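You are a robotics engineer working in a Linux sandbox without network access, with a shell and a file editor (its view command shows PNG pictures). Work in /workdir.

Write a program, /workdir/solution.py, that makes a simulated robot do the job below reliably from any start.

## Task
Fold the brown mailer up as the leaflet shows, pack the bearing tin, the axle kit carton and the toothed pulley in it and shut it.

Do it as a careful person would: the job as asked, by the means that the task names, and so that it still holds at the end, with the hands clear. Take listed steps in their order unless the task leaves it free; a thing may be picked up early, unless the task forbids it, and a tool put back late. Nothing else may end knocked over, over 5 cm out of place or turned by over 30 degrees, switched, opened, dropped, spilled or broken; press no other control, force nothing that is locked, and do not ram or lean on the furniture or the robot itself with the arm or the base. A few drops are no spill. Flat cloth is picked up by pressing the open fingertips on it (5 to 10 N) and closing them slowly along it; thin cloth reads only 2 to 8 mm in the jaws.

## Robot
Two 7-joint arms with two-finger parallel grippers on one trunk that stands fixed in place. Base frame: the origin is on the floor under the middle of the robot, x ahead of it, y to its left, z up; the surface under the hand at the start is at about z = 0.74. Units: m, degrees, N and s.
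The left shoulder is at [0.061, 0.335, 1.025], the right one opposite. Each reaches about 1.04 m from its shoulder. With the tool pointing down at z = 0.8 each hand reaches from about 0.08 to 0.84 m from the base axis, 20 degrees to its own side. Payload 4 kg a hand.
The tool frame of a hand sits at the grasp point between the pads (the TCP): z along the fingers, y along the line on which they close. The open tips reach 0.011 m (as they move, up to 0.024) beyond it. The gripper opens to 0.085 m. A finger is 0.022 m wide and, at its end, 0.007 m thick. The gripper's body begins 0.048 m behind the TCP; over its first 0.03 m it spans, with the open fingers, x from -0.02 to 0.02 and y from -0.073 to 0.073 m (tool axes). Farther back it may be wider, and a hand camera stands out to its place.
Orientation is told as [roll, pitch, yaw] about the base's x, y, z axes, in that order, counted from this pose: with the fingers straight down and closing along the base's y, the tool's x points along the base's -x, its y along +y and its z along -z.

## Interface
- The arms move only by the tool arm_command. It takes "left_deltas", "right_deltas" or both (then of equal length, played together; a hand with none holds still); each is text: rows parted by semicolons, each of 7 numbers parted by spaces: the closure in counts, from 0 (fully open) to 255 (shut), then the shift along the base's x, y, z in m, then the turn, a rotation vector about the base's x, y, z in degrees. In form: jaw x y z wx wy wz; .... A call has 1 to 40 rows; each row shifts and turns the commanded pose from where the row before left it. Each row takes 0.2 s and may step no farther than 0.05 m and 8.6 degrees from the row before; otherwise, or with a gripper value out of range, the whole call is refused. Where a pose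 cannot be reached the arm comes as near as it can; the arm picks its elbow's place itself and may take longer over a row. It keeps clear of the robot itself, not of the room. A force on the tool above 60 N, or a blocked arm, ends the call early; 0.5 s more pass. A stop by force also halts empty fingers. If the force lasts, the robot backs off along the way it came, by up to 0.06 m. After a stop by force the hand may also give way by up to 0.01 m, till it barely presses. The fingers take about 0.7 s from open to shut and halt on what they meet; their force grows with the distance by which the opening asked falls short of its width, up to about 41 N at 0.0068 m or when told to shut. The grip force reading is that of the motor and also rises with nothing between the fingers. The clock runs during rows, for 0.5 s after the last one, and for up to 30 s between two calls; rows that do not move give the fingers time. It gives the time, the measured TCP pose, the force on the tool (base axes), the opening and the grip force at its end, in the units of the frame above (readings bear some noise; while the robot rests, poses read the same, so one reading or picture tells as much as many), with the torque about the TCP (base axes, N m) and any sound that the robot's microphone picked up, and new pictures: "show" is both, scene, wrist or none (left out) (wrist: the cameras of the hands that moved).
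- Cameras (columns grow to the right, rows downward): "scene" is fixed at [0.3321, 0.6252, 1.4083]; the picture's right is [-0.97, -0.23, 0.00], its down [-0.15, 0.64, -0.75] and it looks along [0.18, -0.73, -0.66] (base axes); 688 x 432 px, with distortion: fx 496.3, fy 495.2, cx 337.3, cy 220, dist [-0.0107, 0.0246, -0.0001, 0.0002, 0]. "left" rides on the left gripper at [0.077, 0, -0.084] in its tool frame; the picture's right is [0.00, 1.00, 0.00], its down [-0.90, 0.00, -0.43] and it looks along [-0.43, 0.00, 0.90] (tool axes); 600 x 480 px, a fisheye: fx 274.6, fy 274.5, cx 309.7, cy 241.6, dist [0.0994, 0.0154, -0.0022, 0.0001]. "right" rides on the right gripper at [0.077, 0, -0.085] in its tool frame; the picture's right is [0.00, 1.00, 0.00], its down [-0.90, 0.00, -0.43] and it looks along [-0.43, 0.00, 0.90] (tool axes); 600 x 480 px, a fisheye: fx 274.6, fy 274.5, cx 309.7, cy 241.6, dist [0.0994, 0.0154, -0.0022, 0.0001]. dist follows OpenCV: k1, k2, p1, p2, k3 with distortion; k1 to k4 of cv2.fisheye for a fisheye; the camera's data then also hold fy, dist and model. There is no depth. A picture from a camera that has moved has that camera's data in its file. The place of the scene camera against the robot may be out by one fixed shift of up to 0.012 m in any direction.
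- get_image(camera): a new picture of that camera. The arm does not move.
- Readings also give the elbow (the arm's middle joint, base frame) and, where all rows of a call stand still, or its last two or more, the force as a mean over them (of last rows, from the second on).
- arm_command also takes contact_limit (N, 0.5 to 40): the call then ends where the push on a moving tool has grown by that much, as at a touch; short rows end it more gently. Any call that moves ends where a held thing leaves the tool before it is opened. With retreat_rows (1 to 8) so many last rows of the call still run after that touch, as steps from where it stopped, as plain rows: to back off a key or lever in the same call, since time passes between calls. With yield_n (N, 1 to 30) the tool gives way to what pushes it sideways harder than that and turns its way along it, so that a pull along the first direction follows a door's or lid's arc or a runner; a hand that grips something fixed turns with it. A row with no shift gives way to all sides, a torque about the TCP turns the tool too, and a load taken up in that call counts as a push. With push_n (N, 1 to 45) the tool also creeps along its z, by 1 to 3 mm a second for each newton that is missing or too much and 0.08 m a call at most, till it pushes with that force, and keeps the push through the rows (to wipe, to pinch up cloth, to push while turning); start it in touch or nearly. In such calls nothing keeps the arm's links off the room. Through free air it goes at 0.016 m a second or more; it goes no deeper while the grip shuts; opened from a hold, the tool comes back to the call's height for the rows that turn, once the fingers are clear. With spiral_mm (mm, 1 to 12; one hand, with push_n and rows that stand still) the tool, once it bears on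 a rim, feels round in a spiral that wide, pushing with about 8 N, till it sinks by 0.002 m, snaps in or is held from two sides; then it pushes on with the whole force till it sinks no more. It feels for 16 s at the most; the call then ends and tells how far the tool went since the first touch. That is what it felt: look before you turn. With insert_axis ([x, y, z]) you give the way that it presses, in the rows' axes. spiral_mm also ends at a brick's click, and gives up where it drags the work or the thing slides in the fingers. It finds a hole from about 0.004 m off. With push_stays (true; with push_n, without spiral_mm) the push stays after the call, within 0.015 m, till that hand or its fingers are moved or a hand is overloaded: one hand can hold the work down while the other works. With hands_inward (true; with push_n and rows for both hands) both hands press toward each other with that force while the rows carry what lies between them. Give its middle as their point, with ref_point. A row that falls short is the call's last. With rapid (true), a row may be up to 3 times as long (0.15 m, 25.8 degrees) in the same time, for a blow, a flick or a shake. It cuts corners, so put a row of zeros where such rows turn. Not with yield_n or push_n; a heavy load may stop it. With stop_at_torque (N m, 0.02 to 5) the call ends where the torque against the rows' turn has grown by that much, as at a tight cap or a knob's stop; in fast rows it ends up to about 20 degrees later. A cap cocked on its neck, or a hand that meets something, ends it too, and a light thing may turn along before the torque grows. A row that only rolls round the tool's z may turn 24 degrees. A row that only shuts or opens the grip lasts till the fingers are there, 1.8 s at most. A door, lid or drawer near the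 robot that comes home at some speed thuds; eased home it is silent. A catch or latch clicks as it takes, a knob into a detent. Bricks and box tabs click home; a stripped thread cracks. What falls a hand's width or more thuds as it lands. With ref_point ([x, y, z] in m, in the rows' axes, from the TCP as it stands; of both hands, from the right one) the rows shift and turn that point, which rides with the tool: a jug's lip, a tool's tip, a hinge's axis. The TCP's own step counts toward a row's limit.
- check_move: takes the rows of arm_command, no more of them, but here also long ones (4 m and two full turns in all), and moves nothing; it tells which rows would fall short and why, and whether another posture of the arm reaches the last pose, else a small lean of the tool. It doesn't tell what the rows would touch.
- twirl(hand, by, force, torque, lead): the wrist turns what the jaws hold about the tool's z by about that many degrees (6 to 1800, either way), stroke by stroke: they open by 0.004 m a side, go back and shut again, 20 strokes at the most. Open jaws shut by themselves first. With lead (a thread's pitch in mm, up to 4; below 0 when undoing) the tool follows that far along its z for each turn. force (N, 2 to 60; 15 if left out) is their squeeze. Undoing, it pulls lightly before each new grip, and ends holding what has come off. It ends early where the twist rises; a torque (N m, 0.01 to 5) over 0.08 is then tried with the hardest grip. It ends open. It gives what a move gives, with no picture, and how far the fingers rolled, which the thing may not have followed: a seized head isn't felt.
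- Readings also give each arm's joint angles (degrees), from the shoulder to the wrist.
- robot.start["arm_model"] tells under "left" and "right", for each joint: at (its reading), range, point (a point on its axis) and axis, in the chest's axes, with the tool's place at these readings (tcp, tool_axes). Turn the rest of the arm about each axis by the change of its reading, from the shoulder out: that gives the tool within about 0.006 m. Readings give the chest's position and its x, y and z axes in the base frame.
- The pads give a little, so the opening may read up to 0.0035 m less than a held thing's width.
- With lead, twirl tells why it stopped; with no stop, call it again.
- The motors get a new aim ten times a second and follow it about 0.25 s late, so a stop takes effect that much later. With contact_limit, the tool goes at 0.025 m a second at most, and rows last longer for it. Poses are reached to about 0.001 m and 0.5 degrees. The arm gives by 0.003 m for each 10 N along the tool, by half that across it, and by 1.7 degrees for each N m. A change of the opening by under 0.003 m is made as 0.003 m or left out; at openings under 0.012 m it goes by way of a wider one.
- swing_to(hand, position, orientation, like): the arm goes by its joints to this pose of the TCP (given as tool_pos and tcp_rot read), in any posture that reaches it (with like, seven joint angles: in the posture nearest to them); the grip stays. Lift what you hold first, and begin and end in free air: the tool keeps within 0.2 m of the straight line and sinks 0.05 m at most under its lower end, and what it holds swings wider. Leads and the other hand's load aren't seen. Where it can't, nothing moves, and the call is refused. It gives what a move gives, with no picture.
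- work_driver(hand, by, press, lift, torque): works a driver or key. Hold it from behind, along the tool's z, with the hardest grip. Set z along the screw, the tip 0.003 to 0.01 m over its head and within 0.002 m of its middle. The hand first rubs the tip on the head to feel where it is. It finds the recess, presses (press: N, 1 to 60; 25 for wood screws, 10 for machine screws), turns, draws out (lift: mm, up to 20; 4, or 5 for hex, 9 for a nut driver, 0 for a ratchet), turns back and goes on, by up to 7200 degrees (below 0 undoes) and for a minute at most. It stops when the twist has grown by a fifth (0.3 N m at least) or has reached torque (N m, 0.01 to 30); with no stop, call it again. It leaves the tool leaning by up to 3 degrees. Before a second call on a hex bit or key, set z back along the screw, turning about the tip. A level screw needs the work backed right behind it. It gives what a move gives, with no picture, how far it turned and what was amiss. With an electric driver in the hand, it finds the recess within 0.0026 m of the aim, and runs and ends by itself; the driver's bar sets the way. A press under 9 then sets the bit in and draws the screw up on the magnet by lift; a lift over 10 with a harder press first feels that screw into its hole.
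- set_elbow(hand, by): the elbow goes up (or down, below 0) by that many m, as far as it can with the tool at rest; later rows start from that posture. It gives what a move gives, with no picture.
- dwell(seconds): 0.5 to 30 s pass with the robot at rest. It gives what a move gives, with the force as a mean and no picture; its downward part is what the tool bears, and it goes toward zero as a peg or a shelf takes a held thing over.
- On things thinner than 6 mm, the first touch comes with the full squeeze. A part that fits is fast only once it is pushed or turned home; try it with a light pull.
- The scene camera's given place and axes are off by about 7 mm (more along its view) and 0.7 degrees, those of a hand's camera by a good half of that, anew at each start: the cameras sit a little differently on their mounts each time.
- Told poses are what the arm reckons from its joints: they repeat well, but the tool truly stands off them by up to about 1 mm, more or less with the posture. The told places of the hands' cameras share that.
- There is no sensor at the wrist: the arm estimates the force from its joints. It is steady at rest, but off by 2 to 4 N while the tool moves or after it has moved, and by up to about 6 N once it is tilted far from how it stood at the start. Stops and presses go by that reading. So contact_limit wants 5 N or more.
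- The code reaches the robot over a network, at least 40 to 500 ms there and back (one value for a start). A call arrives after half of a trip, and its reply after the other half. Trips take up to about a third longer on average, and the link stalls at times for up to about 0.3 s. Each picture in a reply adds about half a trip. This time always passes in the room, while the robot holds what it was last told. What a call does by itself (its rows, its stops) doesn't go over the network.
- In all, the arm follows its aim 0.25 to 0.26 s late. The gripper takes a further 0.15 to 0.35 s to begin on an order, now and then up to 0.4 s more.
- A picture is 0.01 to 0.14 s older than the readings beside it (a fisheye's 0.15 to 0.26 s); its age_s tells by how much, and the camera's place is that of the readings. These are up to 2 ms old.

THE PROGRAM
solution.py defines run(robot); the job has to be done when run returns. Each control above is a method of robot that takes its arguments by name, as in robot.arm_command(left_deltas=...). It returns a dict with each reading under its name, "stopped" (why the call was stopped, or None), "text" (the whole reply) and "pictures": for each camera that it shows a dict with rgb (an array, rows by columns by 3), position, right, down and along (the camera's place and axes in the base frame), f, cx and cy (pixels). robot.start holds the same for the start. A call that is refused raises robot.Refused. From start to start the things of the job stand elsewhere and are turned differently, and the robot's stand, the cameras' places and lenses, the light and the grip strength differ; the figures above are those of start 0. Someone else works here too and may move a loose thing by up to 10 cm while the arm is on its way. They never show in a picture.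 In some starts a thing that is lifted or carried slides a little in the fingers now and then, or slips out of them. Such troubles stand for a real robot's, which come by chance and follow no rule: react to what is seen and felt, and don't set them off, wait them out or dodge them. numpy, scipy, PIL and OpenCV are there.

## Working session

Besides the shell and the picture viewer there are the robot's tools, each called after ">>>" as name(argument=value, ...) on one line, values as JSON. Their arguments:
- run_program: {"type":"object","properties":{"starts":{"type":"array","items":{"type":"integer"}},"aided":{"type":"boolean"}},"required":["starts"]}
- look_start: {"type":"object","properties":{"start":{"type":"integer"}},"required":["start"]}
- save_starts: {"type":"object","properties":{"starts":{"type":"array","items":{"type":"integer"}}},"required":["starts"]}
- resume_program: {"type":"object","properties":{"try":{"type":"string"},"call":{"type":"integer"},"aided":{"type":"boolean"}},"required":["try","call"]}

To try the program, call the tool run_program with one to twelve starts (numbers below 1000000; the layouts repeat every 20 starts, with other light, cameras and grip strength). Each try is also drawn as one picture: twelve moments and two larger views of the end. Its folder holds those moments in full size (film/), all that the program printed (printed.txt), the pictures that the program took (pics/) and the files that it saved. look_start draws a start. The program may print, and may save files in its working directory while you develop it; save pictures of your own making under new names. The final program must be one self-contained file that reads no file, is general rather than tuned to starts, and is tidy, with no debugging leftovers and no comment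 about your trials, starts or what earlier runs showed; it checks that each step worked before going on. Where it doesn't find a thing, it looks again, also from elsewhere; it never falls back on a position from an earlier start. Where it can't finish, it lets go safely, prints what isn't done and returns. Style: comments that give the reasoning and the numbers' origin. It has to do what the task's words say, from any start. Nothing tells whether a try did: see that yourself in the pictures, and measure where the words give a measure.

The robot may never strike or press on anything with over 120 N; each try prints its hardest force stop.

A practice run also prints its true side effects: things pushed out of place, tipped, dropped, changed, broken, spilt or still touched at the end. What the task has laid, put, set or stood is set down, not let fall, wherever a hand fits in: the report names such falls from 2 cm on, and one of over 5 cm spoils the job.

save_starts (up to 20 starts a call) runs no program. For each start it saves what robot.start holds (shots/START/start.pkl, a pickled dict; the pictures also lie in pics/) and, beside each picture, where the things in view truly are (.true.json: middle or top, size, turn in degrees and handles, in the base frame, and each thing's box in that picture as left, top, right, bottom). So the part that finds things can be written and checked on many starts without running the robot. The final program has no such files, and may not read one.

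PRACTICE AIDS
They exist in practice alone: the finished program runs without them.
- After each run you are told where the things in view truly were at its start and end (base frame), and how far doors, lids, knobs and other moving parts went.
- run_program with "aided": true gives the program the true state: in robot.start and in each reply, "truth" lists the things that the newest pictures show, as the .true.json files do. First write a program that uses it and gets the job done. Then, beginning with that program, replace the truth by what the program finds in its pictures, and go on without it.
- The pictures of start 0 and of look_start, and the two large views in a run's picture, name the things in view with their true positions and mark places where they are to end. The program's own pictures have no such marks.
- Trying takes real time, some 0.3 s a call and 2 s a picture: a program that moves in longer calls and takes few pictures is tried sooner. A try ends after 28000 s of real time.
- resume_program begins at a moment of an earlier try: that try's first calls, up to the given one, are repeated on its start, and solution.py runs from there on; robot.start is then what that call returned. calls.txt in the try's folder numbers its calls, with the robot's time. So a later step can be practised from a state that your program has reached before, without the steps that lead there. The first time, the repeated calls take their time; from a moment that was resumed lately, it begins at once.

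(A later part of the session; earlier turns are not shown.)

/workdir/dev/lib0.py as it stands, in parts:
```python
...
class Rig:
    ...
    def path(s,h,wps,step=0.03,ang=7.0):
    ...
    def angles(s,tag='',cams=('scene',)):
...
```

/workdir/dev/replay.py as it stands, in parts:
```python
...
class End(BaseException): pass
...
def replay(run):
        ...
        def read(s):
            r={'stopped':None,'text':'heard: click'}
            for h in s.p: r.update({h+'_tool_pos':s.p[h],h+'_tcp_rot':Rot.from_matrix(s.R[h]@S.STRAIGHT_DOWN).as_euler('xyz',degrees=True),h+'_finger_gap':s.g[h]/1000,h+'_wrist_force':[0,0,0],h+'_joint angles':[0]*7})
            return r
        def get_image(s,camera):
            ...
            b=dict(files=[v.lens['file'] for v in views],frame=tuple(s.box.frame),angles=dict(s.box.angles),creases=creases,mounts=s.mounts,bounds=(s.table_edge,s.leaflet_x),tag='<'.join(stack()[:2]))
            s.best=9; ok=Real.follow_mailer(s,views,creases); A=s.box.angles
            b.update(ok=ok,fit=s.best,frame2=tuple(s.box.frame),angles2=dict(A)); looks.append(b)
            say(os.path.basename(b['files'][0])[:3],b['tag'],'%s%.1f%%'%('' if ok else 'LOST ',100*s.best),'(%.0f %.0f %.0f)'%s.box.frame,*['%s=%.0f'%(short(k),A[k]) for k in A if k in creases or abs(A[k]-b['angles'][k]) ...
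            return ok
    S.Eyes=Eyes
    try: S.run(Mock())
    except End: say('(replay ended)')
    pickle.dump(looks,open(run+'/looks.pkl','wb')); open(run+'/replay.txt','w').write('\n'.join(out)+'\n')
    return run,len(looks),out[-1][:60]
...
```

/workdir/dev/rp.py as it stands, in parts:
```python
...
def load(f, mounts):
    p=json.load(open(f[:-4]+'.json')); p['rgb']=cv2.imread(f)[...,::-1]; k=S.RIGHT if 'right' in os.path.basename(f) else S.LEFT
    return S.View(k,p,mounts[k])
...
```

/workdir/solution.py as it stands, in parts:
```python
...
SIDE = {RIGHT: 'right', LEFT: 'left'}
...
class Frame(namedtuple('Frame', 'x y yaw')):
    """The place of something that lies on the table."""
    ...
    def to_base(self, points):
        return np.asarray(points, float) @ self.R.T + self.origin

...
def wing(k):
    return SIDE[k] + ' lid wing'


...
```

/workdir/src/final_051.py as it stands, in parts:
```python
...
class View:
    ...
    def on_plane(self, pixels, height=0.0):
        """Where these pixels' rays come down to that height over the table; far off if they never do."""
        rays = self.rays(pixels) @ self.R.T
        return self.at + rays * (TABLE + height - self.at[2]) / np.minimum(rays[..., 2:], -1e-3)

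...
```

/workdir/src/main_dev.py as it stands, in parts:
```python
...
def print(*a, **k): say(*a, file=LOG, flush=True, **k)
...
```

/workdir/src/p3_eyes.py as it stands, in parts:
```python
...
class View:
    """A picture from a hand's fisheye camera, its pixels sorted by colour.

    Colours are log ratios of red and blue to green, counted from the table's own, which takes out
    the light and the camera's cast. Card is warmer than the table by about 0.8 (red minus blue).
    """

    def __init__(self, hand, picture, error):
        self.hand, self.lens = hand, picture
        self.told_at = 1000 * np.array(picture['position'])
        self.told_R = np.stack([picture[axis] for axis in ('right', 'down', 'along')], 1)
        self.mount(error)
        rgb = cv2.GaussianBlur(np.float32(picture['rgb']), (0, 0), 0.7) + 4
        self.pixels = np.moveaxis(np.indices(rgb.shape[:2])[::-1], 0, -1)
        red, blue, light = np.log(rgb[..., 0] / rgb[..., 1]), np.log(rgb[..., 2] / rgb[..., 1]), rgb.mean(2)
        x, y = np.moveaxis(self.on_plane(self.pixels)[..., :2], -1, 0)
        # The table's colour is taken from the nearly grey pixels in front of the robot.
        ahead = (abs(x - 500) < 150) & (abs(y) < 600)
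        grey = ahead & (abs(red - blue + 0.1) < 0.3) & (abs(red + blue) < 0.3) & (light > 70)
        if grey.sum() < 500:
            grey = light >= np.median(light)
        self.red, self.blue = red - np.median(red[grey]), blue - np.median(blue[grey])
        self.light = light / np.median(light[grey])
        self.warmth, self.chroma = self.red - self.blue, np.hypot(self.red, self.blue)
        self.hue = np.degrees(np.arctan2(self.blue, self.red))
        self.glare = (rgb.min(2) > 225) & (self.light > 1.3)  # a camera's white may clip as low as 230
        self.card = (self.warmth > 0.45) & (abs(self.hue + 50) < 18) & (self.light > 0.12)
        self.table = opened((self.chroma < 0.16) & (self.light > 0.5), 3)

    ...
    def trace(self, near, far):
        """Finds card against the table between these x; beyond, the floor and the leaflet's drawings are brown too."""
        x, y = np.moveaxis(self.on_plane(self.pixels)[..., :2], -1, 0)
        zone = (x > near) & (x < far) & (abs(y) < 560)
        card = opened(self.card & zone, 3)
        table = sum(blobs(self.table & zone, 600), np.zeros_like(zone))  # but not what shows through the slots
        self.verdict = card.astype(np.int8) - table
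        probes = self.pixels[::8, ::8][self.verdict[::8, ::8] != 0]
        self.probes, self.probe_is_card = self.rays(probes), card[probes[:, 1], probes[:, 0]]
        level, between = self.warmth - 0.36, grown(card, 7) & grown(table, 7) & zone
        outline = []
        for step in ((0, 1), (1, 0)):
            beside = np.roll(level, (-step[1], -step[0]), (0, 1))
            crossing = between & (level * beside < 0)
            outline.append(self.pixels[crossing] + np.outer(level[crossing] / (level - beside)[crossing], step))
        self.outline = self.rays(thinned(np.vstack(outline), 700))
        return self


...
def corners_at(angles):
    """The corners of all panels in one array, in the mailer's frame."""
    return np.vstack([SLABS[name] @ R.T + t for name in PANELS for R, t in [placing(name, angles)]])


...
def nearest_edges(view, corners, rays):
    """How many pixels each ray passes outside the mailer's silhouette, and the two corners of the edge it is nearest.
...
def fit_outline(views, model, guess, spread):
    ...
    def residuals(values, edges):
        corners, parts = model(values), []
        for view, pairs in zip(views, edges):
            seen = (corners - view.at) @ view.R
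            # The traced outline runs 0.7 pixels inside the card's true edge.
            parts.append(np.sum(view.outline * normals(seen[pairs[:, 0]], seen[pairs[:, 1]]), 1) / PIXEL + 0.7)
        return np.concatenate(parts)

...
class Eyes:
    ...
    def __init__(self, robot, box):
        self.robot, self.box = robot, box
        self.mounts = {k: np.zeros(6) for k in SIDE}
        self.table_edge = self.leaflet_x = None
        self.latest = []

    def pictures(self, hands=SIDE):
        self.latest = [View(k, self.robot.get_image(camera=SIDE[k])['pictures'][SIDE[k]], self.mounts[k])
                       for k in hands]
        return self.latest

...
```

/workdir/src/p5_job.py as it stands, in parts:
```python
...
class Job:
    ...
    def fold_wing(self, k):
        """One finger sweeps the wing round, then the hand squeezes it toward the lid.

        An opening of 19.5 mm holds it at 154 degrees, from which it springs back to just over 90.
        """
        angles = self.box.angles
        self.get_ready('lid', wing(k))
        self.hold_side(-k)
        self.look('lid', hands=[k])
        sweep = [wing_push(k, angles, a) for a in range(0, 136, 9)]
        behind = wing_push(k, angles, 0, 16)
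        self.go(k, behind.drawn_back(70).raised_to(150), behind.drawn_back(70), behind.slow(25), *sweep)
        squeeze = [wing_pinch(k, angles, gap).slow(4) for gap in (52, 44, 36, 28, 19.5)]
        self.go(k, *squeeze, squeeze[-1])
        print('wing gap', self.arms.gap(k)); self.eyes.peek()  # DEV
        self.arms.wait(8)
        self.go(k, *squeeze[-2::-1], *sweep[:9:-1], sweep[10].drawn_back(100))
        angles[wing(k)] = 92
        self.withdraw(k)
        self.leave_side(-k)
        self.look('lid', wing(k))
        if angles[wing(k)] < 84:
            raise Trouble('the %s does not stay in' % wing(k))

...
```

```bash
cd /workdir; tail -2 /tmp/replay.out; for r in runs/05[01]_start* runs/043_*; do [ -f $r/replay.txt ] && echo ${r#runs/} $(grep -E 'fold_wing<run.*LW' $r/replay.txt | grep -oE '[RL]LW=-?[0-9]+') $(grep -E 'fold_tuck_flap<run.*TF' $r/replay.txt | grep -oE 'TF=-?[0-9]+') '|' $(grep -E 'fold_ear<' $r/replay.txt | grep -oE '[RL][BF]E=-?[0-9]+') '|' $(grep -E 'raise_wall<run.*W=' $r/replay.txt | grep -oE '[BF]W=-?[0-9]+') $(grep -E 'true_back' $r/replay.txt | grep -oE 'BW=-?[0-9]+') '|' $(grep -E 'tuck_in<shut|press_lid' $r/replay.txt | grep -oE '(lid|TF)=-?[0-9]+') max $(grep -oE '[0-9.]+%' $r/replay.txt | sort -n | tail -1); done; grep -A14 'fold_wing<run' runs/051_start91/replay.txt | tail -32
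```

```text
runs/050_start78 59 The mailer is folded, packed and shut.
runs/050_start79 61 The mailer is folded, packed and shut.
050_start72 RLW=94 LLW=92 TF=66 | RBE=94 RFE=95 LBE=94 LFE=95 | BW=85 FW=86 BW=85 | lid=-2 TF=65 lid=85 lid=90 max 1.6%
050_start73 RLW=92 LLW=93 TF=67 | RBE=93 RFE=95 LBE=95 LFE=95 | BW=85 FW=86 BW=85 | lid=-2 TF=68 lid=85 lid=90 max 1.3%
050_start74 RLW=93 LLW=93 TF=67 | RBE=94 RFE=95 LBE=95 LFE=95 | BW=85 FW=87 BW=85 | lid=-2 TF=68 lid=84 lid=90 max 2.3%
050_start75 RLW=92 LLW=93 TF=67 | RBE=93 RFE=95 LBE=98 LFE=95 | BW=85 FW=87 BW=86 | lid=-2 TF=68 lid=84 lid=90 max 2.5%
050_start76 RLW=93 LLW=91 TF=68 | RBE=94 RFE=95 LBE=97 LFE=95 | BW=86 FW=87 BW=86 | lid=-1 TF=70 lid=85 lid=90 max 2.2%
050_start77 RLW=90 LLW=88 TF=67 | RBE=93 RFE=95 LBE=94 LFE=95 | BW=85 FW=86 BW=85 | lid=-2 TF=67 lid=84 lid=90 max 2.4%
050_start78 RLW=93 LLW=88 TF=67 | RBE=94 RFE=95 LBE=97 LFE=95 | BW=85 FW=87 BW=85 | lid=-2 TF=67 lid=85 lid=90 max 2.2%
050_start79 RLW=92 LLW=93 TF=66 | RBE=92 RFE=95 LBE=95 LFE=95 | BW=85 FW=87 BW=85 | lid=-1 TF=69 lid=84 lid=90 max 5.0%
051_start84 RLW=91 LLW=92 TF=67 | RBE=95 RFE=95 LBE=94 LFE=92 | BW=86 FW=87 BW=85 | lid=-1 TF=71 lid=84 lid=90 max 2.2%
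051_start85 RLW=93 LLW=87 TF=67 | RBE=94 RFE=95 LBE=95 LFE=95 | BW=85 FW=87 BW=85 | lid=-2 TF=67 lid=85 lid=90 max 0.8%
051_start86 RLW=94 LLW=92 TF=67 | RBE=91 RFE=95 LBE=97 LFE=95 | BW=85 FW=86 BW=85 | lid=-2 TF=68 lid=84 lid=90 max 1.9%
051_start87 RLW=92 LLW=92 TF=67 | RBE=94 RFE=94 LBE=95 LFE=95 | BW=85 FW=87 BW=85 | lid=-2 TF=69 lid=84 lid=90 max 2.0%
051_start88 RLW=92 LLW=93 TF=67 | RBE=93 RFE=95 LBE=93 LFE=95 | BW=86 FW=87 BW=86 | lid=-2 TF=67 lid=85 lid=90 max 20.4%
051_start89 RLW=94 LLW=86 TF=67 | RBE=92 RFE=95 LBE=95 LFE=95 | BW=85 FW=87 BW=85 | lid=-2 TF=69 lid=84 lid=90 max 2.5%
051_start90 RLW=92 LLW=95 TF=68 | RBE=94 RFE=95 LBE=94 LFE=95 | BW=85 FW=87 BW=86 | lid=-1 TF=68 lid=84 lid=90 max 1.7%
051_start91 RLW=94 LLW=79 LLW=78 LLW=81 LLW=79 TF=55 | RBE=91 RFE=95 LBE=101 LFE=95 | BW=85 FW=86 BW=85 | max 4.0%
051_start92 | | BW=86 | max 154.8%
051_start93 RLW=95 LLW=90 TF=68 | RBE=93 RFE=95 LBE=95 LFE=95 | BW=86 FW=87 BW=86 | lid=-2 TF=70 lid=85 lid=90 max 0.7%
051_start94 RLW=93 LLW=93 TF=68 | RBE=94 RFE=95 LBE=95 LFE=92 | BW=86 FW=87 BW=85 | lid=-1 TF=71 lid=84 lid=90 max 1.4%
051_start95 RLW=92 LLW=91 TF=67 | RBE=92 RFE=94 LBE=96 LFE=95 | BW=85 FW=87 BW=85 | lid=-2 TF=70 lid=79 lid=90 max 2.0%
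343 fold_wing<run 0.0% (464 10 -95) lid=2
352 fold_wing<run 0.0% (464 9 -95) lid=-2 RLW=94
354 get_ready<fold_wing 0.0% (464 9 -95) lid=-3 LLW=-0
357 hold_side<fold_wing 0.0% (464 8 -95)
359 fold_wing<run 0.0% (463 7 -95) lid=0
368 fold_wing<run 0.0% (463 8 -94) lid=-2 LLW=79
Beginning a step again: the left lid wing does not stay in.
370 get_ready<fold_wing 0.0% (463 8 -94) lid=-2 LLW=78
373 hold_side<fold_wing 0.0% (463 7 -95)
375 fold_wing<run 0.0% (463 5 -94) lid=-1
384 fold_wing<run 0.0% (462 6 -94) lid=-2 LLW=78
Beginning a step again: the left lid wing does not stay in.
386 get_ready<fold_wing 0.0% (462 6 -94) lid=-2 LLW=78
389 hold_side<fold_wing 0.0% (462 5 -94)
391 fold_wing<run 0.0% (462 4 -94) lid=-1
400 fold_wing<run 0.0% (461 5 -93) lid=-2 LLW=81
Beginning a step again: the left lid wing does not stay in.
402 get_ready<fold_wing 0.0% (462 4 -93) lid=-2 LLW=79
405 hold_side<fold_wing 0.0% (462 4 -93)
407 fold_wing<run 0.0% (461 3 -93) lid=-1
416 fold_wing<run 0.0% (462 3 -93) lid=-2 LLW=79
Stopped: the left lid wing does not stay in. Not done: fold the left lid wing, shut the lid.
```

```bash
cd /workdir; cat > /tmp/s5.py <<'EOF'
import sys, glob, json, os, pickle
os.environ['SOL']='/workdir/src/final_051.py'
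sys.path.insert(0,'/workdir/dev')
from rp import *
for run in sys.argv[1:]:
    out=[]
    for h in ('right','left'):
        fs=[f for f in sorted(glob.glob(run+'/pics/*%s.png'%h)) if '/000' not in f]
        ref=None; d=[]; L=[]; few=0
        for f in fs[::3]:
            v=load(f,{1:np.zeros(6),-1:np.zeros(6)}); im=cv2.imread(f)[...,::-1]
            rgb=cv2.GaussianBlur(np.float32(im),(0,0),.7)+4; red,blue,light=np.log(rgb[...,0]/rgb[...,1]),np.log(rgb[...,2]/rgb[...,1]),rgb.mean(2)
            x,y=np.moveaxis(v.on_plane(v.pixels)[...,:2],-1,0); ahead=(abs(x-500)<150)&(abs(y)<600)&(light>70)
            if ref is None:
                w=red-blue; bare=ahead&(abs(w-np.percentile(w[ahead],15))<.15); ref=np.median(red[bare]),np.median(blue[bare]); share=bare.sum()/ahead.sum()
            bare=ahead&(np.hypot(red-ref[0],blue-ref[1])<.12)
            if bare.sum()>3000: d.append(np.median(red[bare]-blue[bare])-ref[0]+ref[1]); L.append(np.median(light[bare]))
            else: few+=1
        out.append('%+.2f %+.2f share %.2f dw %+.2f..%+.2f L %.0f: %.0f..%.0f few %d'%(*ref,share,min(d),max(d),L[0],min(L),max(L),few))
    print(run[5:],' | '.join(out),flush=True)
EOF
OMP_NUM_THREADS=1 python /tmp/s5.py runs/051_* runs/040_start{48,50} runs/048_start70 runs/043_start59
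```

```text
051_start84 +0.00 -0.04 share 0.64 dw -0.00..+0.00 L 158: 136..170 few 0 | -0.07 -0.01 share 0.42 dw -0.01..+0.00 L 164: 137..168 few 1
051_start85 +0.01 -0.03 share 0.61 dw -0.01..+0.00 L 175: 153..193 few 0 | -0.00 -0.00 share 0.49 dw -0.00..+0.00 L 174: 158..198 few 1
051_start86 -0.02 +0.01 share 0.44 dw -0.00..+0.01 L 155: 135..182 few 0 | +0.02 +0.01 share 0.68 dw -0.00..+0.00 L 160: 135..174 few 0
051_start87 -0.02 -0.02 share 0.70 dw -0.01..+0.00 L 187: 155..188 few 0 | +0.01 -0.01 share 0.33 dw -0.00..+0.01 L 175: 159..193 few 0
051_start88 +0.02 -0.03 share 0.43 dw -0.00..+0.01 L 175: 150..204 few 0 | +0.01 -0.02 share 0.67 dw -0.00..+0.00 L 220: 175..224 few 0
051_start89 -0.00 -0.01 share 0.43 dw -0.00..+0.01 L 145: 133..177 few 0 | -0.00 -0.03 share 0.61 dw -0.00..+0.00 L 157: 127..172 few 0
051_start90 +0.00 -0.03 share 0.50 dw -0.01..+0.00 L 166: 161..190 few 0 | -0.06 +0.02 share 0.47 dw -0.00..+0.00 L 179: 162..198 few 1
051_start91 -0.00 -0.01 share 0.49 dw -0.01..+0.01 L 169: 155..178 few 0 | -0.01 +0.01 share 0.60 dw -0.01..+0.01 L 182: 156..195 few 0
051_start92 -0.01 +0.00 share 0.74 dw -0.01..-0.00 L 169: 143..170 few 0 | +0.06 -0.07 share 0.37 dw -0.00..+0.00 L 169: 158..169 few 4
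051_start93 -0.04 -0.03 share 0.47 dw -0.01..+0.01 L 146: 126..161 few 0 | -0.09 +0.03 share 0.63 dw -0.00..+0.01 L 161: 137..190 few 0
051_start94 +0.02 -0.06 share 0.57 dw -0.00..+0.00 L 153: 117..168 few 0 | -0.01 -0.04 share 0.45 dw -0.00..+0.00 L 158: 144..170 few 1
051_start95 -0.06 +0.06 share 0.60 dw -0.01..+0.00 L 162: 144..175 few 0 | -0.08 +0.08 share 0.60 dw -0.00..+0.00 L 169: 135..178 few 0
040_start48 -0.16 +0.10 share 0.44 dw -0.01..+0.01 L 179: 153..196 few 0 | -0.08 +0.08 share 0.68 dw -0.00..+0.00 L 185: 166..195 few 1
040_start50 +0.01 +0.01 share 0.51 dw -0.01..+0.00 L 149: 147..170 few 0 | -0.00 -0.01 share 0.50 dw -0.00..+0.00 L 196: 176..218 few 1
048_start70 -0.08 +0.08 share 0.51 dw -0.00..+0.00 L 145: 145..164 few 0 | -0.12 +0.12 share 0.48 dw -0.01..+0.00 L 158: 132..180 few 1
043_start59 -0.03 -0.03 share 0.45 dw -0.01..+0.01 L 194: 163..208 few 0 | -0.02 -0.04 share 0.70 dw -0.00..+0.01 L 212: 167..212 few 1
```

```bash
cd /workdir; mkdir -p src/keep051; cp src/p*.py src/keep051/; python - <<'EOF'
p='src/p3_eyes.py'; s=open(p).read()
def rep(a,b):
    global s
    assert s.count(a)==1,a
    s=s.replace(a,b)
rep('''    the light and the camera's cast. Card is warmer than the table by about 0.8 (red minus blue).
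    """

    def __init__(self, hand, picture, error):
''','''    the light and the camera's cast. `bare` is the table's red, blue and brightness in this camera's
    first, wide picture, since a close one may show nothing but card.
    """

    def __init__(self, hand, picture, error, bare):
''')
rep('''        # The table's colour is taken from the nearly grey pixels in front of the robot.
        ahead = (abs(x - 500) < 150) & (abs(y) < 600)
        grey = ahead & (abs(red - blue + 0.1) < 0.3) & (abs(red + blue) < 0.3) & (light > 70)
        if grey.sum() < 500:
            grey = light >= np.median(light)
        self.red, self.blue = red - np.median(red[grey]), blue - np.median(blue[grey])
        self.light = light / np.median(light[grey])
        self.warmth, self.chroma = self.red - self.blue, np.hypot(self.red, self.blue)
        self.hue = np.degrees(np.arctan2(self.blue, self.red))
        self.glare = (rgb.min(2) > 225) & (self.light > 1.3)  # a camera's white may clip as low as 230
        self.card = (self.warmth > 0.45) & (abs(self.hue + 50) < 18) & (self.light > 0.12)
''','''        ahead = (abs(x - 500) < 150) & (abs(y) < 600) & (light > 70)  # the hand itself is darker
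        if bare is None:  # the table fills a third of that strip or more, and the rest is nearly all card
            grey = ahead & (abs(red - blue - np.percentile((red - blue)[ahead], 15)) < 0.15)
            bare = [np.median(channel[grey]) for channel in (red, blue, light)]
        self.bare, red, blue = bare, red - bare[0], blue - bare[1]
        self.warmth, self.chroma, self.hue = red - blue, np.hypot(red, blue), np.degrees(np.arctan2(blue, red))
        grey = ahead & (self.chroma < 0.12)
        self.light = light / (np.median(light[grey]) if grey.sum() > 3000 else bare[2])  # the exposure varies
        self.glare = (rgb.min(2) > 225) & (self.light > 1.3)  # a camera's white may clip as low as 230
        # Card's warmth is 0.7 in shade and down to 0.35 in full light; the dark hand mirrors up to 0.45 of it.
        warm = self.warmth > np.interp(self.light, [0.3, 1.0], [0.45, 0.3])
        self.card = warm & (abs(self.hue + 54) < 18) & (self.light > 0.12)
''')
rep("self.warmth - 0.36, grown","self.warmth - 0.3, grown")
rep('''        self.mounts = {k: np.zeros(6) for k in SIDE}
''','''        self.mounts = {k: np.zeros(6) for k in SIDE}
        self.bare = dict.fromkeys(SIDE)
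''')
rep('''        self.latest = [View(k, self.robot.get_image(camera=SIDE[k])['pictures'][SIDE[k]], self.mounts[k])
                       for k in hands]
''','''        self.latest = [View(k, self.robot.get_image(camera=SIDE[k])['pictures'][SIDE[k]], self.mounts[k], self.bare[k])
                       for k in hands]
        self.bare.update({view.hand: view.bare for view in self.latest})
''')
open(p,'w').write(s)
p='src/p5_job.py'; s=open(p).read()
rep('''        if angles[wing(k)] < 84:
''','''        if angles[wing(k)] < 70:  # both cameras see an upright wing face on, so its angle is good to 15 degrees only
''')
open(p,'w').write(s)
EOF
grep -n "\.red\b\|\.blue\b" src/p*.py; cat src/final.sh; src/final.sh; cp solution.py /tmp/new.py
cat > /tmp/s6.py <<'EOF'
import sys, glob, json, os, pickle, importlib.util, numpy as np, cv2
def mod(p):
    spec=importlib.util.spec_from_file_location('s',p); S=importlib.util.module_from_spec(spec); spec.loader.exec_module(S); return S
O,N=mod('/workdir/src/final_051.py'),mod('/tmp/new.py')
def pic(f):
    p=json.load(open(f[:-4]+'.json')); p['rgb']=cv2.imread(f)[...,::-1]; return (1 if 'right' in os.path.basename(f) else -1),p
for run in sys.argv[1:]:
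    looks=pickle.load(open(run+'/looks.pkl','rb')); bare={}
    for h in ('right','left'):
        k,p=pic([f for f in sorted(glob.glob(run+'/pics/*%s.png'%h)) if '/000' not in f][0]); bare[k]=N.View(k,p,np.zeros(6),None).bare
    res={0:[],1:[]}; cnt={0:[],1:[]}
    for L in looks[::3]:
        if not L['ok']: continue
        c=O.Frame(*L['frame2']).to_base(O.corners_at(L['angles2']))
        for f in L['files']:
            k,p=pic(f)
            for i,v in enumerate((O.View(k,p,L['mounts'][k]),N.View(k,p,L['mounts'][k],bare[k]))):
                v.trace(L['bounds'][0]+6,L['bounds'][1]); d=O.nearest_edges(v,c,v.outline)[0]; res[i].append(d[abs(d+.5)<3]); cnt[i].append((abs(d+.5)<3).mean())
    print(run,*['med %.2f iqr %.2f inl %.2f'%(np.median(r),np.subtract(*np.percentile(r,[75,25])),np.mean(cnt[i])) for i in res for r in [np.concatenate(res[i])]],sep='   ',flush=True)
EOF
OMP_NUM_THREADS=1 python /tmp/s6.py runs/051_start{84,85,86,87,88,89,90,91,93}
```

```text
#!/bin/bash
cd /workdir/src; cat p1_shape.py p2_arms.py p3_eyes.py p4_moves.py p5_job.py p6_run.py | grep -v '# DEV' > ../solution.py; python3 -m py_compile ../solution.py
awk 'length>120 {print FNR": "$0}' ../solution.py
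python3 - <<'P'
import ast,re,collections
s=open('/workdir/solution.py').read(); t=ast.parse(s)
used=collections.Counter([n.id for n in ast.walk(t) if isinstance(n,ast.Name) and isinstance(n.ctx,ast.Load)]+[n.attr for n in ast.walk(t) if isinstance(n,ast.Attribute) and isinstance(n.ctx,ast.Load)])
for n in ast.walk(t):
    if isinstance(n,(ast.FunctionDef,ast.ClassDef)) and not used[n.name] and not n.name.startswith('__'): print('unused def',n.name)
    if isinstance(n,ast.Name) and isinstance(n.ctx,ast.Store) and not used[n.id] and n.id!='_': print('unused name',n.id,n.lineno)
    if isinstance(n,ast.Attribute) and isinstance(n.ctx,ast.Store) and not used[n.attr]: print('unused attr',n.attr,n.lineno)
    if isinstance(n,(ast.Import,ast.ImportFrom)):
        for a in n.names:
            if not used[a.asname or a.name]: print('unused import',a.name)
    if isinstance(n,ast.FunctionDef):
        loads={m.id for m in ast.walk(n) if isinstance(m,ast.Name) and isinstance(m.ctx,ast.Load)}
        for m in ast.walk(n):
            if isinstance(m,ast.Name) and isinstance(m.ctx,ast.Store) and m.id not in loads and m.id!='_': print('unused local',n.name,m.id)
            if isinstance(m,ast.arg) and m.arg not in loads and m.arg!='self': print('unused arg',n.name,m.arg)
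import builtins,symtable
def walk(tb):
    for sy in tb.get_symbols():
        if sy.is_global() and sy.is_referenced() and sy.get_name() not in G and not hasattr(builtins,sy.get_name()): print('undefined',sy.get_name(),tb.get_name())
    for c in tb.get_children(): walk(c)
top=symtable.symtable(s,'s','exec'); G={x.get_name() for x in top.get_symbols() if x.is_assigned() or x.is_imported() or x.is_namespace()}; walk(top)
P
wc -l ../solution.py
unused def run
1777 ../solution.py
runs/051_start84   med -0.75 iqr 0.58 inl nan   med -0.39 iqr 0.57 inl 0.97
runs/051_start85   med -0.69 iqr 0.58 inl 0.97   med -0.30 iqr 0.57 inl 0.97
runs/051_start86   med -0.78 iqr 0.57 inl 0.98   med -0.42 iqr 0.60 inl 0.98
runs/051_start87   med -0.70 iqr 0.59 inl 0.98   med -0.32 iqr 0.57 inl 0.98
runs/051_start88   med -0.73 iqr 0.48 inl 0.95   med -0.35 iqr 0.51 inl 0.97
runs/051_start89   med -0.76 iqr 0.75 inl 0.99   med -0.38 iqr 0.77 inl 0.98
runs/051_start90   med -0.64 iqr 0.54 inl nan   med -0.28 iqr 0.54 inl 0.97
runs/051_start91   med -0.82 iqr 0.77 inl 0.96   med -0.42 iqr 0.79 inl 0.97
runs/051_start93   med -0.80 iqr 0.52 inl 0.99   med -0.45 iqr 0.51 inl 0.99/tmp/s6.py:18: RuntimeWarning: Mean of empty slice.
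  v.trace(L['bounds'][0]+6,L['bounds'][1]); d=O.nearest_edges(v,c,v.outline)[0]; res[i].append(d[abs(d+.5)<3]); cnt[i].append((abs(d+.5)<3).mean())
numpy/_core/_methods.py:144: RuntimeWarning: invalid value encountered in scalar divide
  ret = ret.dtype.type(ret / rcount)
```

```bash
cd /workdir; pkill -f dev/replay.py; sed -i 's/runs 0.7 pixels inside/runs 0.3 pixels inside/; s|/ PIXEL + 0.7)|/ PIXEL + 0.3)|' src/p3_eyes.py; src/final.sh; cp solution.py /tmp/new.py; for r in runs/05[01]_*; do [ -f $r/replay.txt ] && cp $r/replay.txt $r/replay_old.txt; done; SOL=/tmp/new.py OMP_NUM_THREADS=1 python dev/replay.py runs/051_start{88,91,92,87,90,85,84,89,95,86}; for r in runs/051_start{88,91,92,87,90,85,84,89,95,86}; do echo ${r#runs/} $(grep -E 'fold_wing<run.*LW' $r/replay.txt | grep -oE '[RL]LW=-?[0-9]+') $(grep -E 'fold_tuck_flap<run.*TF' $r/replay.txt | grep -oE 'TF=-?[0-9]+') '|' $(grep -E 'fold_ear<' $r/replay.txt | grep -oE '[RL][BF]E=-?[0-9]+') '|' $(grep -E 'raise_wall<run.*W=' $r/replay.txt | grep -oE '[BF]W=-?[0-9]+') $(grep -E 'true_back' $r/replay.txt | grep -oE 'BW=-?[0-9]+') '|' $(grep -E 'tuck_in<shut|press_lid' $r/replay.txt | grep -oE '(lid|TF)=-?[0-9]+') max $(grep -oE '[0-9.]+%' $r/replay.txt | sort -n | tail -1); done
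```

```text
unused def run
1777 ../solution.py
runs/051_start88 57 The mailer is folded, packed and shut.
runs/051_start91 56 (replay ended)
runs/051_start92 22 (replay ended)
runs/051_start87 59 The mailer is folded, packed and shut.
runs/051_start90 57 The mailer is folded, packed and shut.
runs/051_start85 57 The mailer is folded, packed and shut.
runs/051_start84 57 The mailer is folded, packed and shut.
runs/051_start89 59 The mailer is folded, packed and shut.
runs/051_start95 57 The mailer is folded, packed and shut.
runs/051_start86 57 The mailer is folded, packed and shut.
051_start88 RLW=89 LLW=91 TF=66 | RBE=93 RFE=92 LBE=95 LFE=95 | BW=86 FW=89 BW=86 | lid=-2 TF=66 lid=84 lid=90 max 10.5%
051_start91 RLW=93 LLW=79 TF=62 | RBE=92 RFE=95 LBE=100 LFE=95 | BW=85 FW=86 BW=85 | max 1.3%
051_start92 | | BW=86 FW=-1 FW=0 FW=0 | max 10.3%
051_start87 RLW=91 LLW=90 TF=67 | RBE=95 RFE=94 LBE=95 LFE=95 | BW=85 FW=87 BW=85 | lid=-2 TF=69 lid=84 lid=90 max 0.9%
051_start90 RLW=91 LLW=93 TF=68 | RBE=94 RFE=95 LBE=94 LFE=95 | BW=85 FW=87 BW=86 | lid=-1 TF=68 lid=84 lid=90 max 0.8%
051_start85 RLW=92 LLW=85 TF=67 | RBE=95 RFE=95 LBE=96 LFE=95 | BW=85 FW=87 BW=85 | lid=-2 TF=65 lid=85 lid=90 max 0.8%
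051_start84 RLW=90 LLW=90 TF=67 | RBE=94 RFE=95 LBE=95 LFE=95 | BW=86 FW=87 BW=85 | lid=-2 TF=70 lid=84 lid=90 max 0.8%
051_start89 RLW=93 LLW=86 TF=67 | RBE=92 RFE=95 LBE=95 LFE=95 | BW=85 FW=87 BW=85 | lid=-2 TF=69 lid=84 lid=90 max 2.5%
051_start95 RLW=90 LLW=89 TF=67 | RBE=92 RFE=94 LBE=96 LFE=95 | BW=85 FW=87 BW=85 | lid=-2 TF=69 lid=79 lid=90 max 0.7%
051_start86 RLW=92 LLW=89 TF=67 | RBE=91 RFE=95 LBE=98 LFE=95 | BW=85 FW=86 BW=85 | lid=-2 TF=68 lid=84 lid=90 max 1.9%
```

```bash
cd /workdir; grep -E ' [1-9][0-9]?\.[0-9]%|LOST|jump|Begin|Stop' runs/051_start{88,92,89,86}/replay.txt; echo; head -30 runs/051_start92/replay.txt; tail -12 runs/051_start91/replay.txt
```

```text
runs/051_start88/replay.txt:032 square_up<run 1.1% (401 -146 -42)
runs/051_start88/replay.txt:047 hold_down<take_ear 1.4% (368 -0 -89)
runs/051_start88/replay.txt:   (jump 1)
runs/051_start88/replay.txt:097 raise_wall<run 10.5% (459 -0 -91)
runs/051_start88/replay.txt:   (jump 3)
runs/051_start88/replay.txt:099 raise_wall<run 5.3% (460 -2 -91) FW=89 RFE=-11 LFE=-9 LLW=-5
runs/051_start88/replay.txt:   (jump 2)
runs/051_start92/replay.txt:054 square_up<run 1.8% (493 151 -32)
runs/051_start92/replay.txt:107 hold_down<take_ear 1.2% (468 0 -88)
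runs/051_start92/replay.txt:111 take_ear<raise_wall 1.1% (468 -2 -88)
runs/051_start92/replay.txt:   (jump 1)
runs/051_start92/replay.txt:119 raise_wall<run 10.3% (469 -1 -88)
runs/051_start92/replay.txt:   (jump 4)
runs/051_start92/replay.txt:Beginning a step again: the front wall does not stay up.
runs/051_start92/replay.txt:   (jump 4)
runs/051_start92/replay.txt:148 hold_down<take_ear 1.1% (469 -2 -88)
runs/051_start92/replay.txt:   (jump -5)
runs/051_start92/replay.txt:146 raise_wall<run 10.1% (469 -3 -88)
runs/051_start92/replay.txt:   (jump -2)
runs/051_start92/replay.txt:   (jump -5)
runs/051_start92/replay.txt:Beginning a step again: the front wall does not stay up.
runs/051_start92/replay.txt:   (jump -2)
runs/051_start92/replay.txt:   (jump -5)
runs/051_start92/replay.txt:   (jump -2)
runs/051_start92/replay.txt:   (jump -3)
runs/051_start92/replay.txt:152 hold_down<take_ear 1.0% (469 -4 -88)
runs/051_start92/replay.txt:   (jump -2)
runs/051_start92/replay.txt:   (jump -1)
runs/051_start92/replay.txt:   (jump -5)
runs/051_start92/replay.txt:146 raise_wall<run 10.1% (469 -3 -88)
runs/051_start92/replay.txt:   (jump -2)
runs/051_start92/replay.txt:   (jump -5)
runs/051_start92/replay.txt:Beginning a step again: the front wall does not stay up.
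runs/051_start92/replay.txt:   (jump -2)
runs/051_start89/replay.txt:043 square_up<run 2.5% (469 -6 -87)
runs/051_start89/replay.txt:156 fold_ear<fold_ears 1.6% (471 -1 -91) FW=71 RFE=95
runs/051_start86/replay.txt:031 square_up<run 1.9% (513 -90 -119)

054 square_up<run 1.8% (493 151 -32)
062 square_up<run 0.0% (428 -1 -88)
065 get_ready<raise_wall 0.0% (429 -1 -88) BW=-0 RBE=1 LBE=-1
069 hold_down<take_ear 0.6% (428 -1 -88)
073 take_ear<raise_wall 0.3% (429 -3 -88)
095 raise_wall<run 0.1% (430 -3 -88)
100 raise_wall<run 0.1% (468 -1 -88) BW=86 RBE=2 LBE=-9
103 get_ready<raise_wall 0.1% (468 -1 -88) FW=-0 RFE=2 LFE=-0
107 hold_down<take_ear 1.2% (468 0 -88)
111 take_ear<raise_wall 1.1% (468 -2 -88)
   (jump 1)
119 raise_wall<run 10.3% (469 -1 -88)
   (jump 4)
121 raise_wall<run 0.1% (469 -2 -88) FW=-1 RFE=2 LFE=2
Beginning a step again: the front wall does not stay up.
   (jump 4)
135 get_ready<raise_wall 0.2% (469 -3 -88) FW=-1 RFE=2 LFE=1
148 hold_down<take_ear 1.1% (469 -2 -88)
152 take_ear<raise_wall 0.9% (469 -4 -88)
   (jump -5)
146 raise_wall<run 10.1% (469 -3 -88)
   (jump -2)
   (jump -5)
152 raise_wall<run 0.1% (469 -4 -88) FW=0 RFE=0 LFE=-3
Beginning a step again: the front wall does not stay up.
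   (jump -2)
   (jump -5)
152 get_ready<raise_wall 0.1% (469 -4 -88) FW=-0 RFE=0 LFE=-2
   (jump -2)
   (jump -3)
336 get_ready<fold_wing 0.1% (465 5 -93) FW=90 lid=1 TF=66 RLW=1
339 hold_side<fold_wing 0.0% (465 7 -95)
341 hold_side<fold_wing 0.0% (465 7 -95)
343 fold_wing<run 0.0% (464 10 -95) lid=1
352 fold_wing<run 0.0% (463 8 -95) lid=-2 RLW=93
354 get_ready<fold_wing 0.0% (464 9 -95) lid=-2 LLW=-0
357 hold_side<fold_wing 0.0% (464 8 -95)
359 fold_wing<run 0.0% (463 7 -95) lid=1
368 fold_wing<run 0.0% (463 8 -94) lid=-2 LLW=79
370 get_ready<shut 0.0% (463 8 -94) lid=-2
   (jump 2)
(replay ended)
```

```bash
cd /workdir; src/final.sh; cp solution.py src/final_052.py; mkdir -p src/keep052; cp src/p*.py src/keep052/
```

```text
unused def run
1777 ../solution.py
```

>>> run_program(starts=[96,97,98,99,100,101,102,103,104,105,106,107])

```text
start 96: the program ran to its end; ended at 1064 s after 352 calls; force stops 0; side effects: none; picture: runs/053_start96/film.png
truly, at the start (base frame, m): brown mailer middle [0.49, 0.0, 0.741], turned -126.0 degrees; bearing tin middle [0.486, 0.337, 0.748], turned -76.0 degrees; brown mailer inside top [0.493, -0.003, 0.743], turned -126.0 degrees; axle kit carton middle [0.486, -0.285, 0.748], turned 93.0 degrees; toothed pulley middle [0.567, -0.293, 0.748], turned -72.0 degrees; brown mailer left front ear middle [0.483, 0.141, 0.741], turned to -0.0 degrees (shut 90.0, open 0.0); brown mailer front wall middle [0.417, 0.053, 0.741], turned to 0.0 degrees (shut 90.0, open 0.0); brown mailer left outer wall middle [0.563, 0.099, 0.741], turned to -0.0 degrees (shut 90.0, open 0.0); brown mailer right lid wing middle [0.574, -0.19, 0.741], turned to 0.0 degrees (shut 90.0, open 0.0); brown mailer right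 back ear middle [0.497, -0.142, 0.741], turned to 0.0 degrees (shut 90.0, open 0.0); brown mailer right inner wall middle [0.373, -0.16, 0.741], turned to 0.0 degrees (shut 90.0, open 0.0); brown mailer left wall top middle [0.585, 0.129, 0.741], turned to 0.0 degrees (shut 90.0, open 0.0); brown mailer right wall top middle [0.395, -0.13, 0.741], turned to 0.0 degrees (shut 90.0, open 0.0); brown mailer right front ear middle [0.352, -0.036, 0.741], turned to -0.0 degrees (shut 90.0, open 0.0); brown mailer right outer wall middle [0.417, -0.1, 0.741], turned to -0.0 degrees (shut 90.0, open 0.0); brown mailer left inner wall middle [0.607, 0.159, 0.741], turned to 0.0 degrees (shut 90.0, open 0.0)
truly, at the end (base frame, m): brown mailer left wall top middle [0.474, 0.077, 0.81], turned to 91.1 degrees (shut 90.0, open 0.0); brown mailer right wall top middle [0.473, -0.093, 0.811], turned to 90.2 degrees (shut 90.0, open 0.0); brown mailer left outer wall middle [0.474, 0.081, 0.776], turned to 89.6 degrees (shut 90.0, open 0.0); brown mailer left inner wall middle [0.474, 0.074, 0.776], turned to 88.3 degrees (shut 90.0, open 0.0); brown mailer right outer wall middle [0.473, -0.096, 0.776], turned to 89.6 degrees (shut 90.0, open 0.0); brown mailer left lid wing middle [0.476, 0.068, 0.783], turned to 93.8 degrees (shut 90.0, open 0.0); brown mailer right inner wall middle [0.473, -0.089, 0.777], turned to 89.2 degrees (shut 90.0, open 0.0); brown mailer right lid wing middle [0.475, -0.084, 0.783], turned to 92.4 degrees (shut 90.0, open 0.0); brown mailer lid middle [0.474, -0.008, 0.808], turned to 91.5 degrees (shut 90.0, open 0.0); brown mailer front wall middle [0.417, -0.007, 0.776], turned to 89.4 degrees (shut 90.0, open 0.0); brown mailer back wall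 middle [0.53, -0.008, 0.776], turned to 90.9 degrees (shut 90.0, open 0.0)
truly, parts that move: brown mailer left front ear turns from 90 (shut) to 0 (open) degrees: -0 at the start, -17.9 to 166 on the way, 89.7 at the end; brown mailer front wall turns from 90 (shut) to 0 (open) degrees: 0 at the start, 0 to 144.4 on the way, 89.4 at the end; brown mailer left outer wall turns from 90 (shut) to 0 (open) degrees: -0 at the start, -2.7 to 90.4 on the way, 89.6 at the end; brown mailer right lid wing turns from 90 (shut) to 0 (open) degrees: 0 at the start, 0 to 155.6 on the way, 92.4 at the end; brown mailer right back ear turns from 90 (shut) to 0 (open) degrees: 0 at the start, -25 to 158.5 on the way, 89.5 at the end; brown mailer right inner wall turns from 90 (shut) to 0 (open) degrees: 0 at the start, 0 to 111.4 on the way, 89.2 at the end; brown mailer left wall top turns from 90 (shut) to 0 (open) degrees: 0 at the start, -0.3 to 98.9 on the way, 91.1 at the end; brown mailer right wall top turns from 90 (shut) to 0 (open) degrees: 0 at the start, -0.3 to 92.2 on the way, 90.2 at the end
The mailer is folded, packed and shut.

start 97: the program ran to its end; ended at 899 s after 363 calls; force stops 0; side effects: none; picture: runs/053_start97/film.png
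truly, at the start (base frame, m): brown mailer middle [0.409, 0.014, 0.741], turned -75.0 degrees; bearing tin middle [0.366, 0.307, 0.748], turned -100.0 degrees; brown mailer inside top [0.413, 0.015, 0.743], turned -75.0 degrees; axle kit carton middle [0.308, -0.274, 0.748], turned -119.0 degrees; toothed pulley middle [0.432, -0.321, 0.748], turned -67.0 degrees; brown mailer right inner wall middle [0.461, -0.177, 0.741], turned to 0.0 degrees (shut 90.0, open 0.0); brown mailer right wall top middle [0.452, -0.141, 0.741], turned to 0.0 degrees (shut 90.0, open 0.0); brown mailer right outer wall middle [0.442, -0.105, 0.741], turned to -0.0 degrees (shut 90.0, open 0.0); brown mailer right back ear middle [0.525, -0.069, 0.741], turned to 0.0 degrees (shut 90.0, open 0.0); brown mailer left back ear middle [0.467, 0.144, 0.741], turned to 0.0 degrees (shut 90.0, open 0.0); brown mailer left outer wall middle [0.377, 0.133, 0.741], turned to -0.0 degrees (shut 90.0, open 0.0); brown mailer left wall top middle [0.367, 0.169, 0.741], turned to 0.0 degrees (shut 90.0, open 0.0); brown mailer right front ear middle [0.352, -0.116, 0.741], turned to -0.0 degrees (shut 90.0, open 0.0); brown mailer left inner wall middle [0.357, 0.205, 0.741], turned to 0.0 degrees (shut 90.0, open 0.0); brown mailer left lid wing middle [0.556, 0.16, 0.741], turned to 0.0 degrees (shut 90.0, open 0.0); brown mailer right lid wing middle [0.61, -0.038, 0.741], turned to 0.0 degrees (shut 90.0, open 0.0)
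truly, at the end (base frame, m): brown mailer left wall top middle [0.477, 0.07, 0.81], turned to 90.6 degrees (shut 90.0, open 0.0); brown mailer right wall top middle [0.472, -0.1, 0.81], turned to 90.5 degrees (shut 90.0, open 0.0); brown mailer left outer wall middle [0.477, 0.073, 0.776], turned to 89.6 degrees (shut 90.0, open 0.0); brown mailer left inner wall middle [0.477, 0.066, 0.776], turned to 88.8 degrees (shut 90.0, open 0.0); brown mailer left lid wing middle [0.479, 0.06, 0.783], turned to 92.7 degrees (shut 90.0, open 0.0); brown mailer right outer wall middle [0.472, -0.104, 0.776], turned to 89.6 degrees (shut 90.0, open 0.0); brown mailer right lid wing middle [0.474, -0.092, 0.783], turned to 91.2 degrees (shut 90.0, open 0.0); brown mailer right inner wall middle [0.472, -0.097, 0.776], turned to 88.9 degrees (shut 90.0, open 0.0); brown mailer lid middle [0.475, -0.015, 0.808], turned to 91.5 degrees (shut 90.0, open 0.0); brown mailer front wall middle [0.418, -0.013, 0.776], turned to 89.4 degrees (shut 90.0, open 0.0); brown mailer back wall middle [0.53, -0.017, 0.776], turned to 90.9 degrees (shut 90.0, open 0.0); mailer leaflet middle [0.821, 0.019, 0.873], turned -97.0 degrees
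truly, parts that move: brown mailer right inner wall turns from 90 (shut) to 0 (open) degrees: 0 at the start, 0 to 110.7 on the way, 88.9 at the end; brown mailer right wall top turns from 90 (shut) to 0 (open) degrees: 0 at the start, -0.3 to 92.6 on the way, 90.5 at the end; brown mailer right outer wall turns from 90 (shut) to 0 (open) degrees: -0 at the start, -0 to 90.5 on the way, 89.6 at the end; brown mailer right back ear turns from 90 (shut) to 0 (open) degrees: 0 at the start, -25.6 to 156.5 on the way, 89.5 at the end; brown mailer left back ear turns from 90 (shut) to 0 (open) degrees: 0 at the start, -19.4 to 165.2 on the way, 89.8 at the end; brown mailer left outer wall turns from 90 (shut) to 0 (open) degrees: -0 at the start, -1.7 to 90.4 on the way, 89.6 at the end; brown mailer left wall top turns from 90 (shut) to 0 (open) degrees: 0 at the start, -0.3 to 98.8 on the way, 90.6 at the end; brown mailer right front ear turns from 90 (shut) to 0 (open) degrees: -0 at the start, -25.7 to 161.1 on the way, 89.5 at the end
The mailer is folded, packed and shut.

start 98: the program ran to its end; ended at 1025 s after 356 calls; force stops 0; side effects: none; picture: runs/053_start98/film.png
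truly, at the start (base frame, m): brown mailer middle [0.45, -0.016, 0.741], turned -107.0 degrees; bearing tin middle [0.411, 0.3, 0.748], turned -92.0 degrees; brown mailer inside top [0.454, -0.017, 0.743], turned -107.0 degrees; axle kit carton middle [0.397, -0.324, 0.748], turned -109.0 degrees; toothed pulley middle [0.54, -0.289, 0.748], turned -73.0 degrees; brown mailer left front ear middle [0.396, 0.115, 0.741], turned to -0.0 degrees (shut 90.0, open 0.0); brown mailer right inner wall middle [0.393, -0.206, 0.741], turned to 0.0 degrees (shut 90.0, open 0.0); brown mailer left wall top middle [0.496, 0.138, 0.741], turned to 0.0 degrees (shut 90.0, open 0.0); brown mailer right back ear middle [0.505, -0.147, 0.741], turned to 0.0 degrees (shut 90.0, open 0.0); brown mailer left inner wall middle [0.507, 0.174, 0.741], turned to 0.0 degrees (shut 90.0, open 0.0); brown mailer left outer wall middle [0.486, 0.102, 0.741], turned to -0.0 degrees (shut 90.0, open 0.0); brown mailer right wall top middle [0.404, -0.17, 0.741], turned to 0.0 degrees (shut 90.0, open 0.0); brown mailer right outer wall middle [0.415, -0.134, 0.741], turned to -0.0 degrees (shut 90.0, open 0.0); brown mailer right lid wing middle [0.594, -0.166, 0.741], turned to 0.0 degrees (shut 90.0, open 0.0); brown mailer front wall middle [0.363, 0.01, 0.741], turned to 0.0 degrees (shut 90.0, open 0.0); brown mailer left back ear middle [0.568, 0.064, 0.741], turned to 0.0 degrees (shut 90.0, open 0.0)
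truly, at the end (base frame, m): brown mailer left wall top middle [0.476, 0.077, 0.81], turned to 91.7 degrees (shut 90.0, open 0.0); brown mailer right wall top middle [0.472, -0.093, 0.811], turned to 89.5 degrees (shut 90.0, open 0.0); brown mailer left outer wall middle [0.476, 0.08, 0.776], turned to 89.6 degrees (shut 90.0, open 0.0); brown mailer left lid wing middle [0.478, 0.068, 0.783], turned to 90.8 degrees (shut 90.0, open 0.0); brown mailer left inner wall middle [0.476, 0.073, 0.776], turned to 87.7 degrees (shut 90.0, open 0.0); brown mailer right outer wall middle [0.472, -0.097, 0.776], turned to 89.6 degrees (shut 90.0, open 0.0); brown mailer right lid wing middle [0.474, -0.086, 0.783], turned to 89.2 degrees (shut 90.0, open 0.0); brown mailer right inner wall middle [0.472, -0.089, 0.777], turned to 89.9 degrees (shut 90.0, open 0.0); brown mailer lid middle [0.475, -0.008, 0.808], turned to 91.5 degrees (shut 90.0, open 0.0); brown mailer front wall middle [0.417, -0.007, 0.776], turned to 89.4 degrees (shut 90.0, open 0.0); brown mailer back wall middle [0.53, -0.009, 0.776], turned to 90.9 degrees (shut 90.0, open 0.0)
truly, parts that move: brown mailer left front ear turns from 90 (shut) to 0 (open) degrees: -0 at the start, -17.5 to 165.4 on the way, 89.7 at the end; brown mailer right inner wall turns from 90 (shut) to 0 (open) degrees: 0 at the start, 0 to 112.6 on the way, 89.9 at the end; brown mailer left wall top turns from 90 (shut) to 0 (open) degrees: 0 at the start, -0.3 to 98.9 on the way, 91.7 at the end; brown mailer right back ear turns from 90 (shut) to 0 (open) degrees: 0 at the start, -25.2 to 158.8 on the way, 89.5 at the end; brown mailer left inner wall turns from 90 (shut) to 0 (open) degrees: 0 at the start, 0 to 108.8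 on the way, 87.7 at the end; brown mailer left outer wall turns from 90 (shut) to 0 (open) degrees: -0 at the start, -2.5 to 90.4 on the way, 89.6 at the end; brown mailer right wall top turns from 90 (shut) to 0 (open) degrees: 0 at the start, -0.2 to 91.6 on the way, 89.5 at the end; brown mailer right outer wall turns from 90 (shut) to 0 (open) degrees: -0 at the start, -0 to 90.3 on the way, 89.6 at the end
The mailer is folded, packed and shut.

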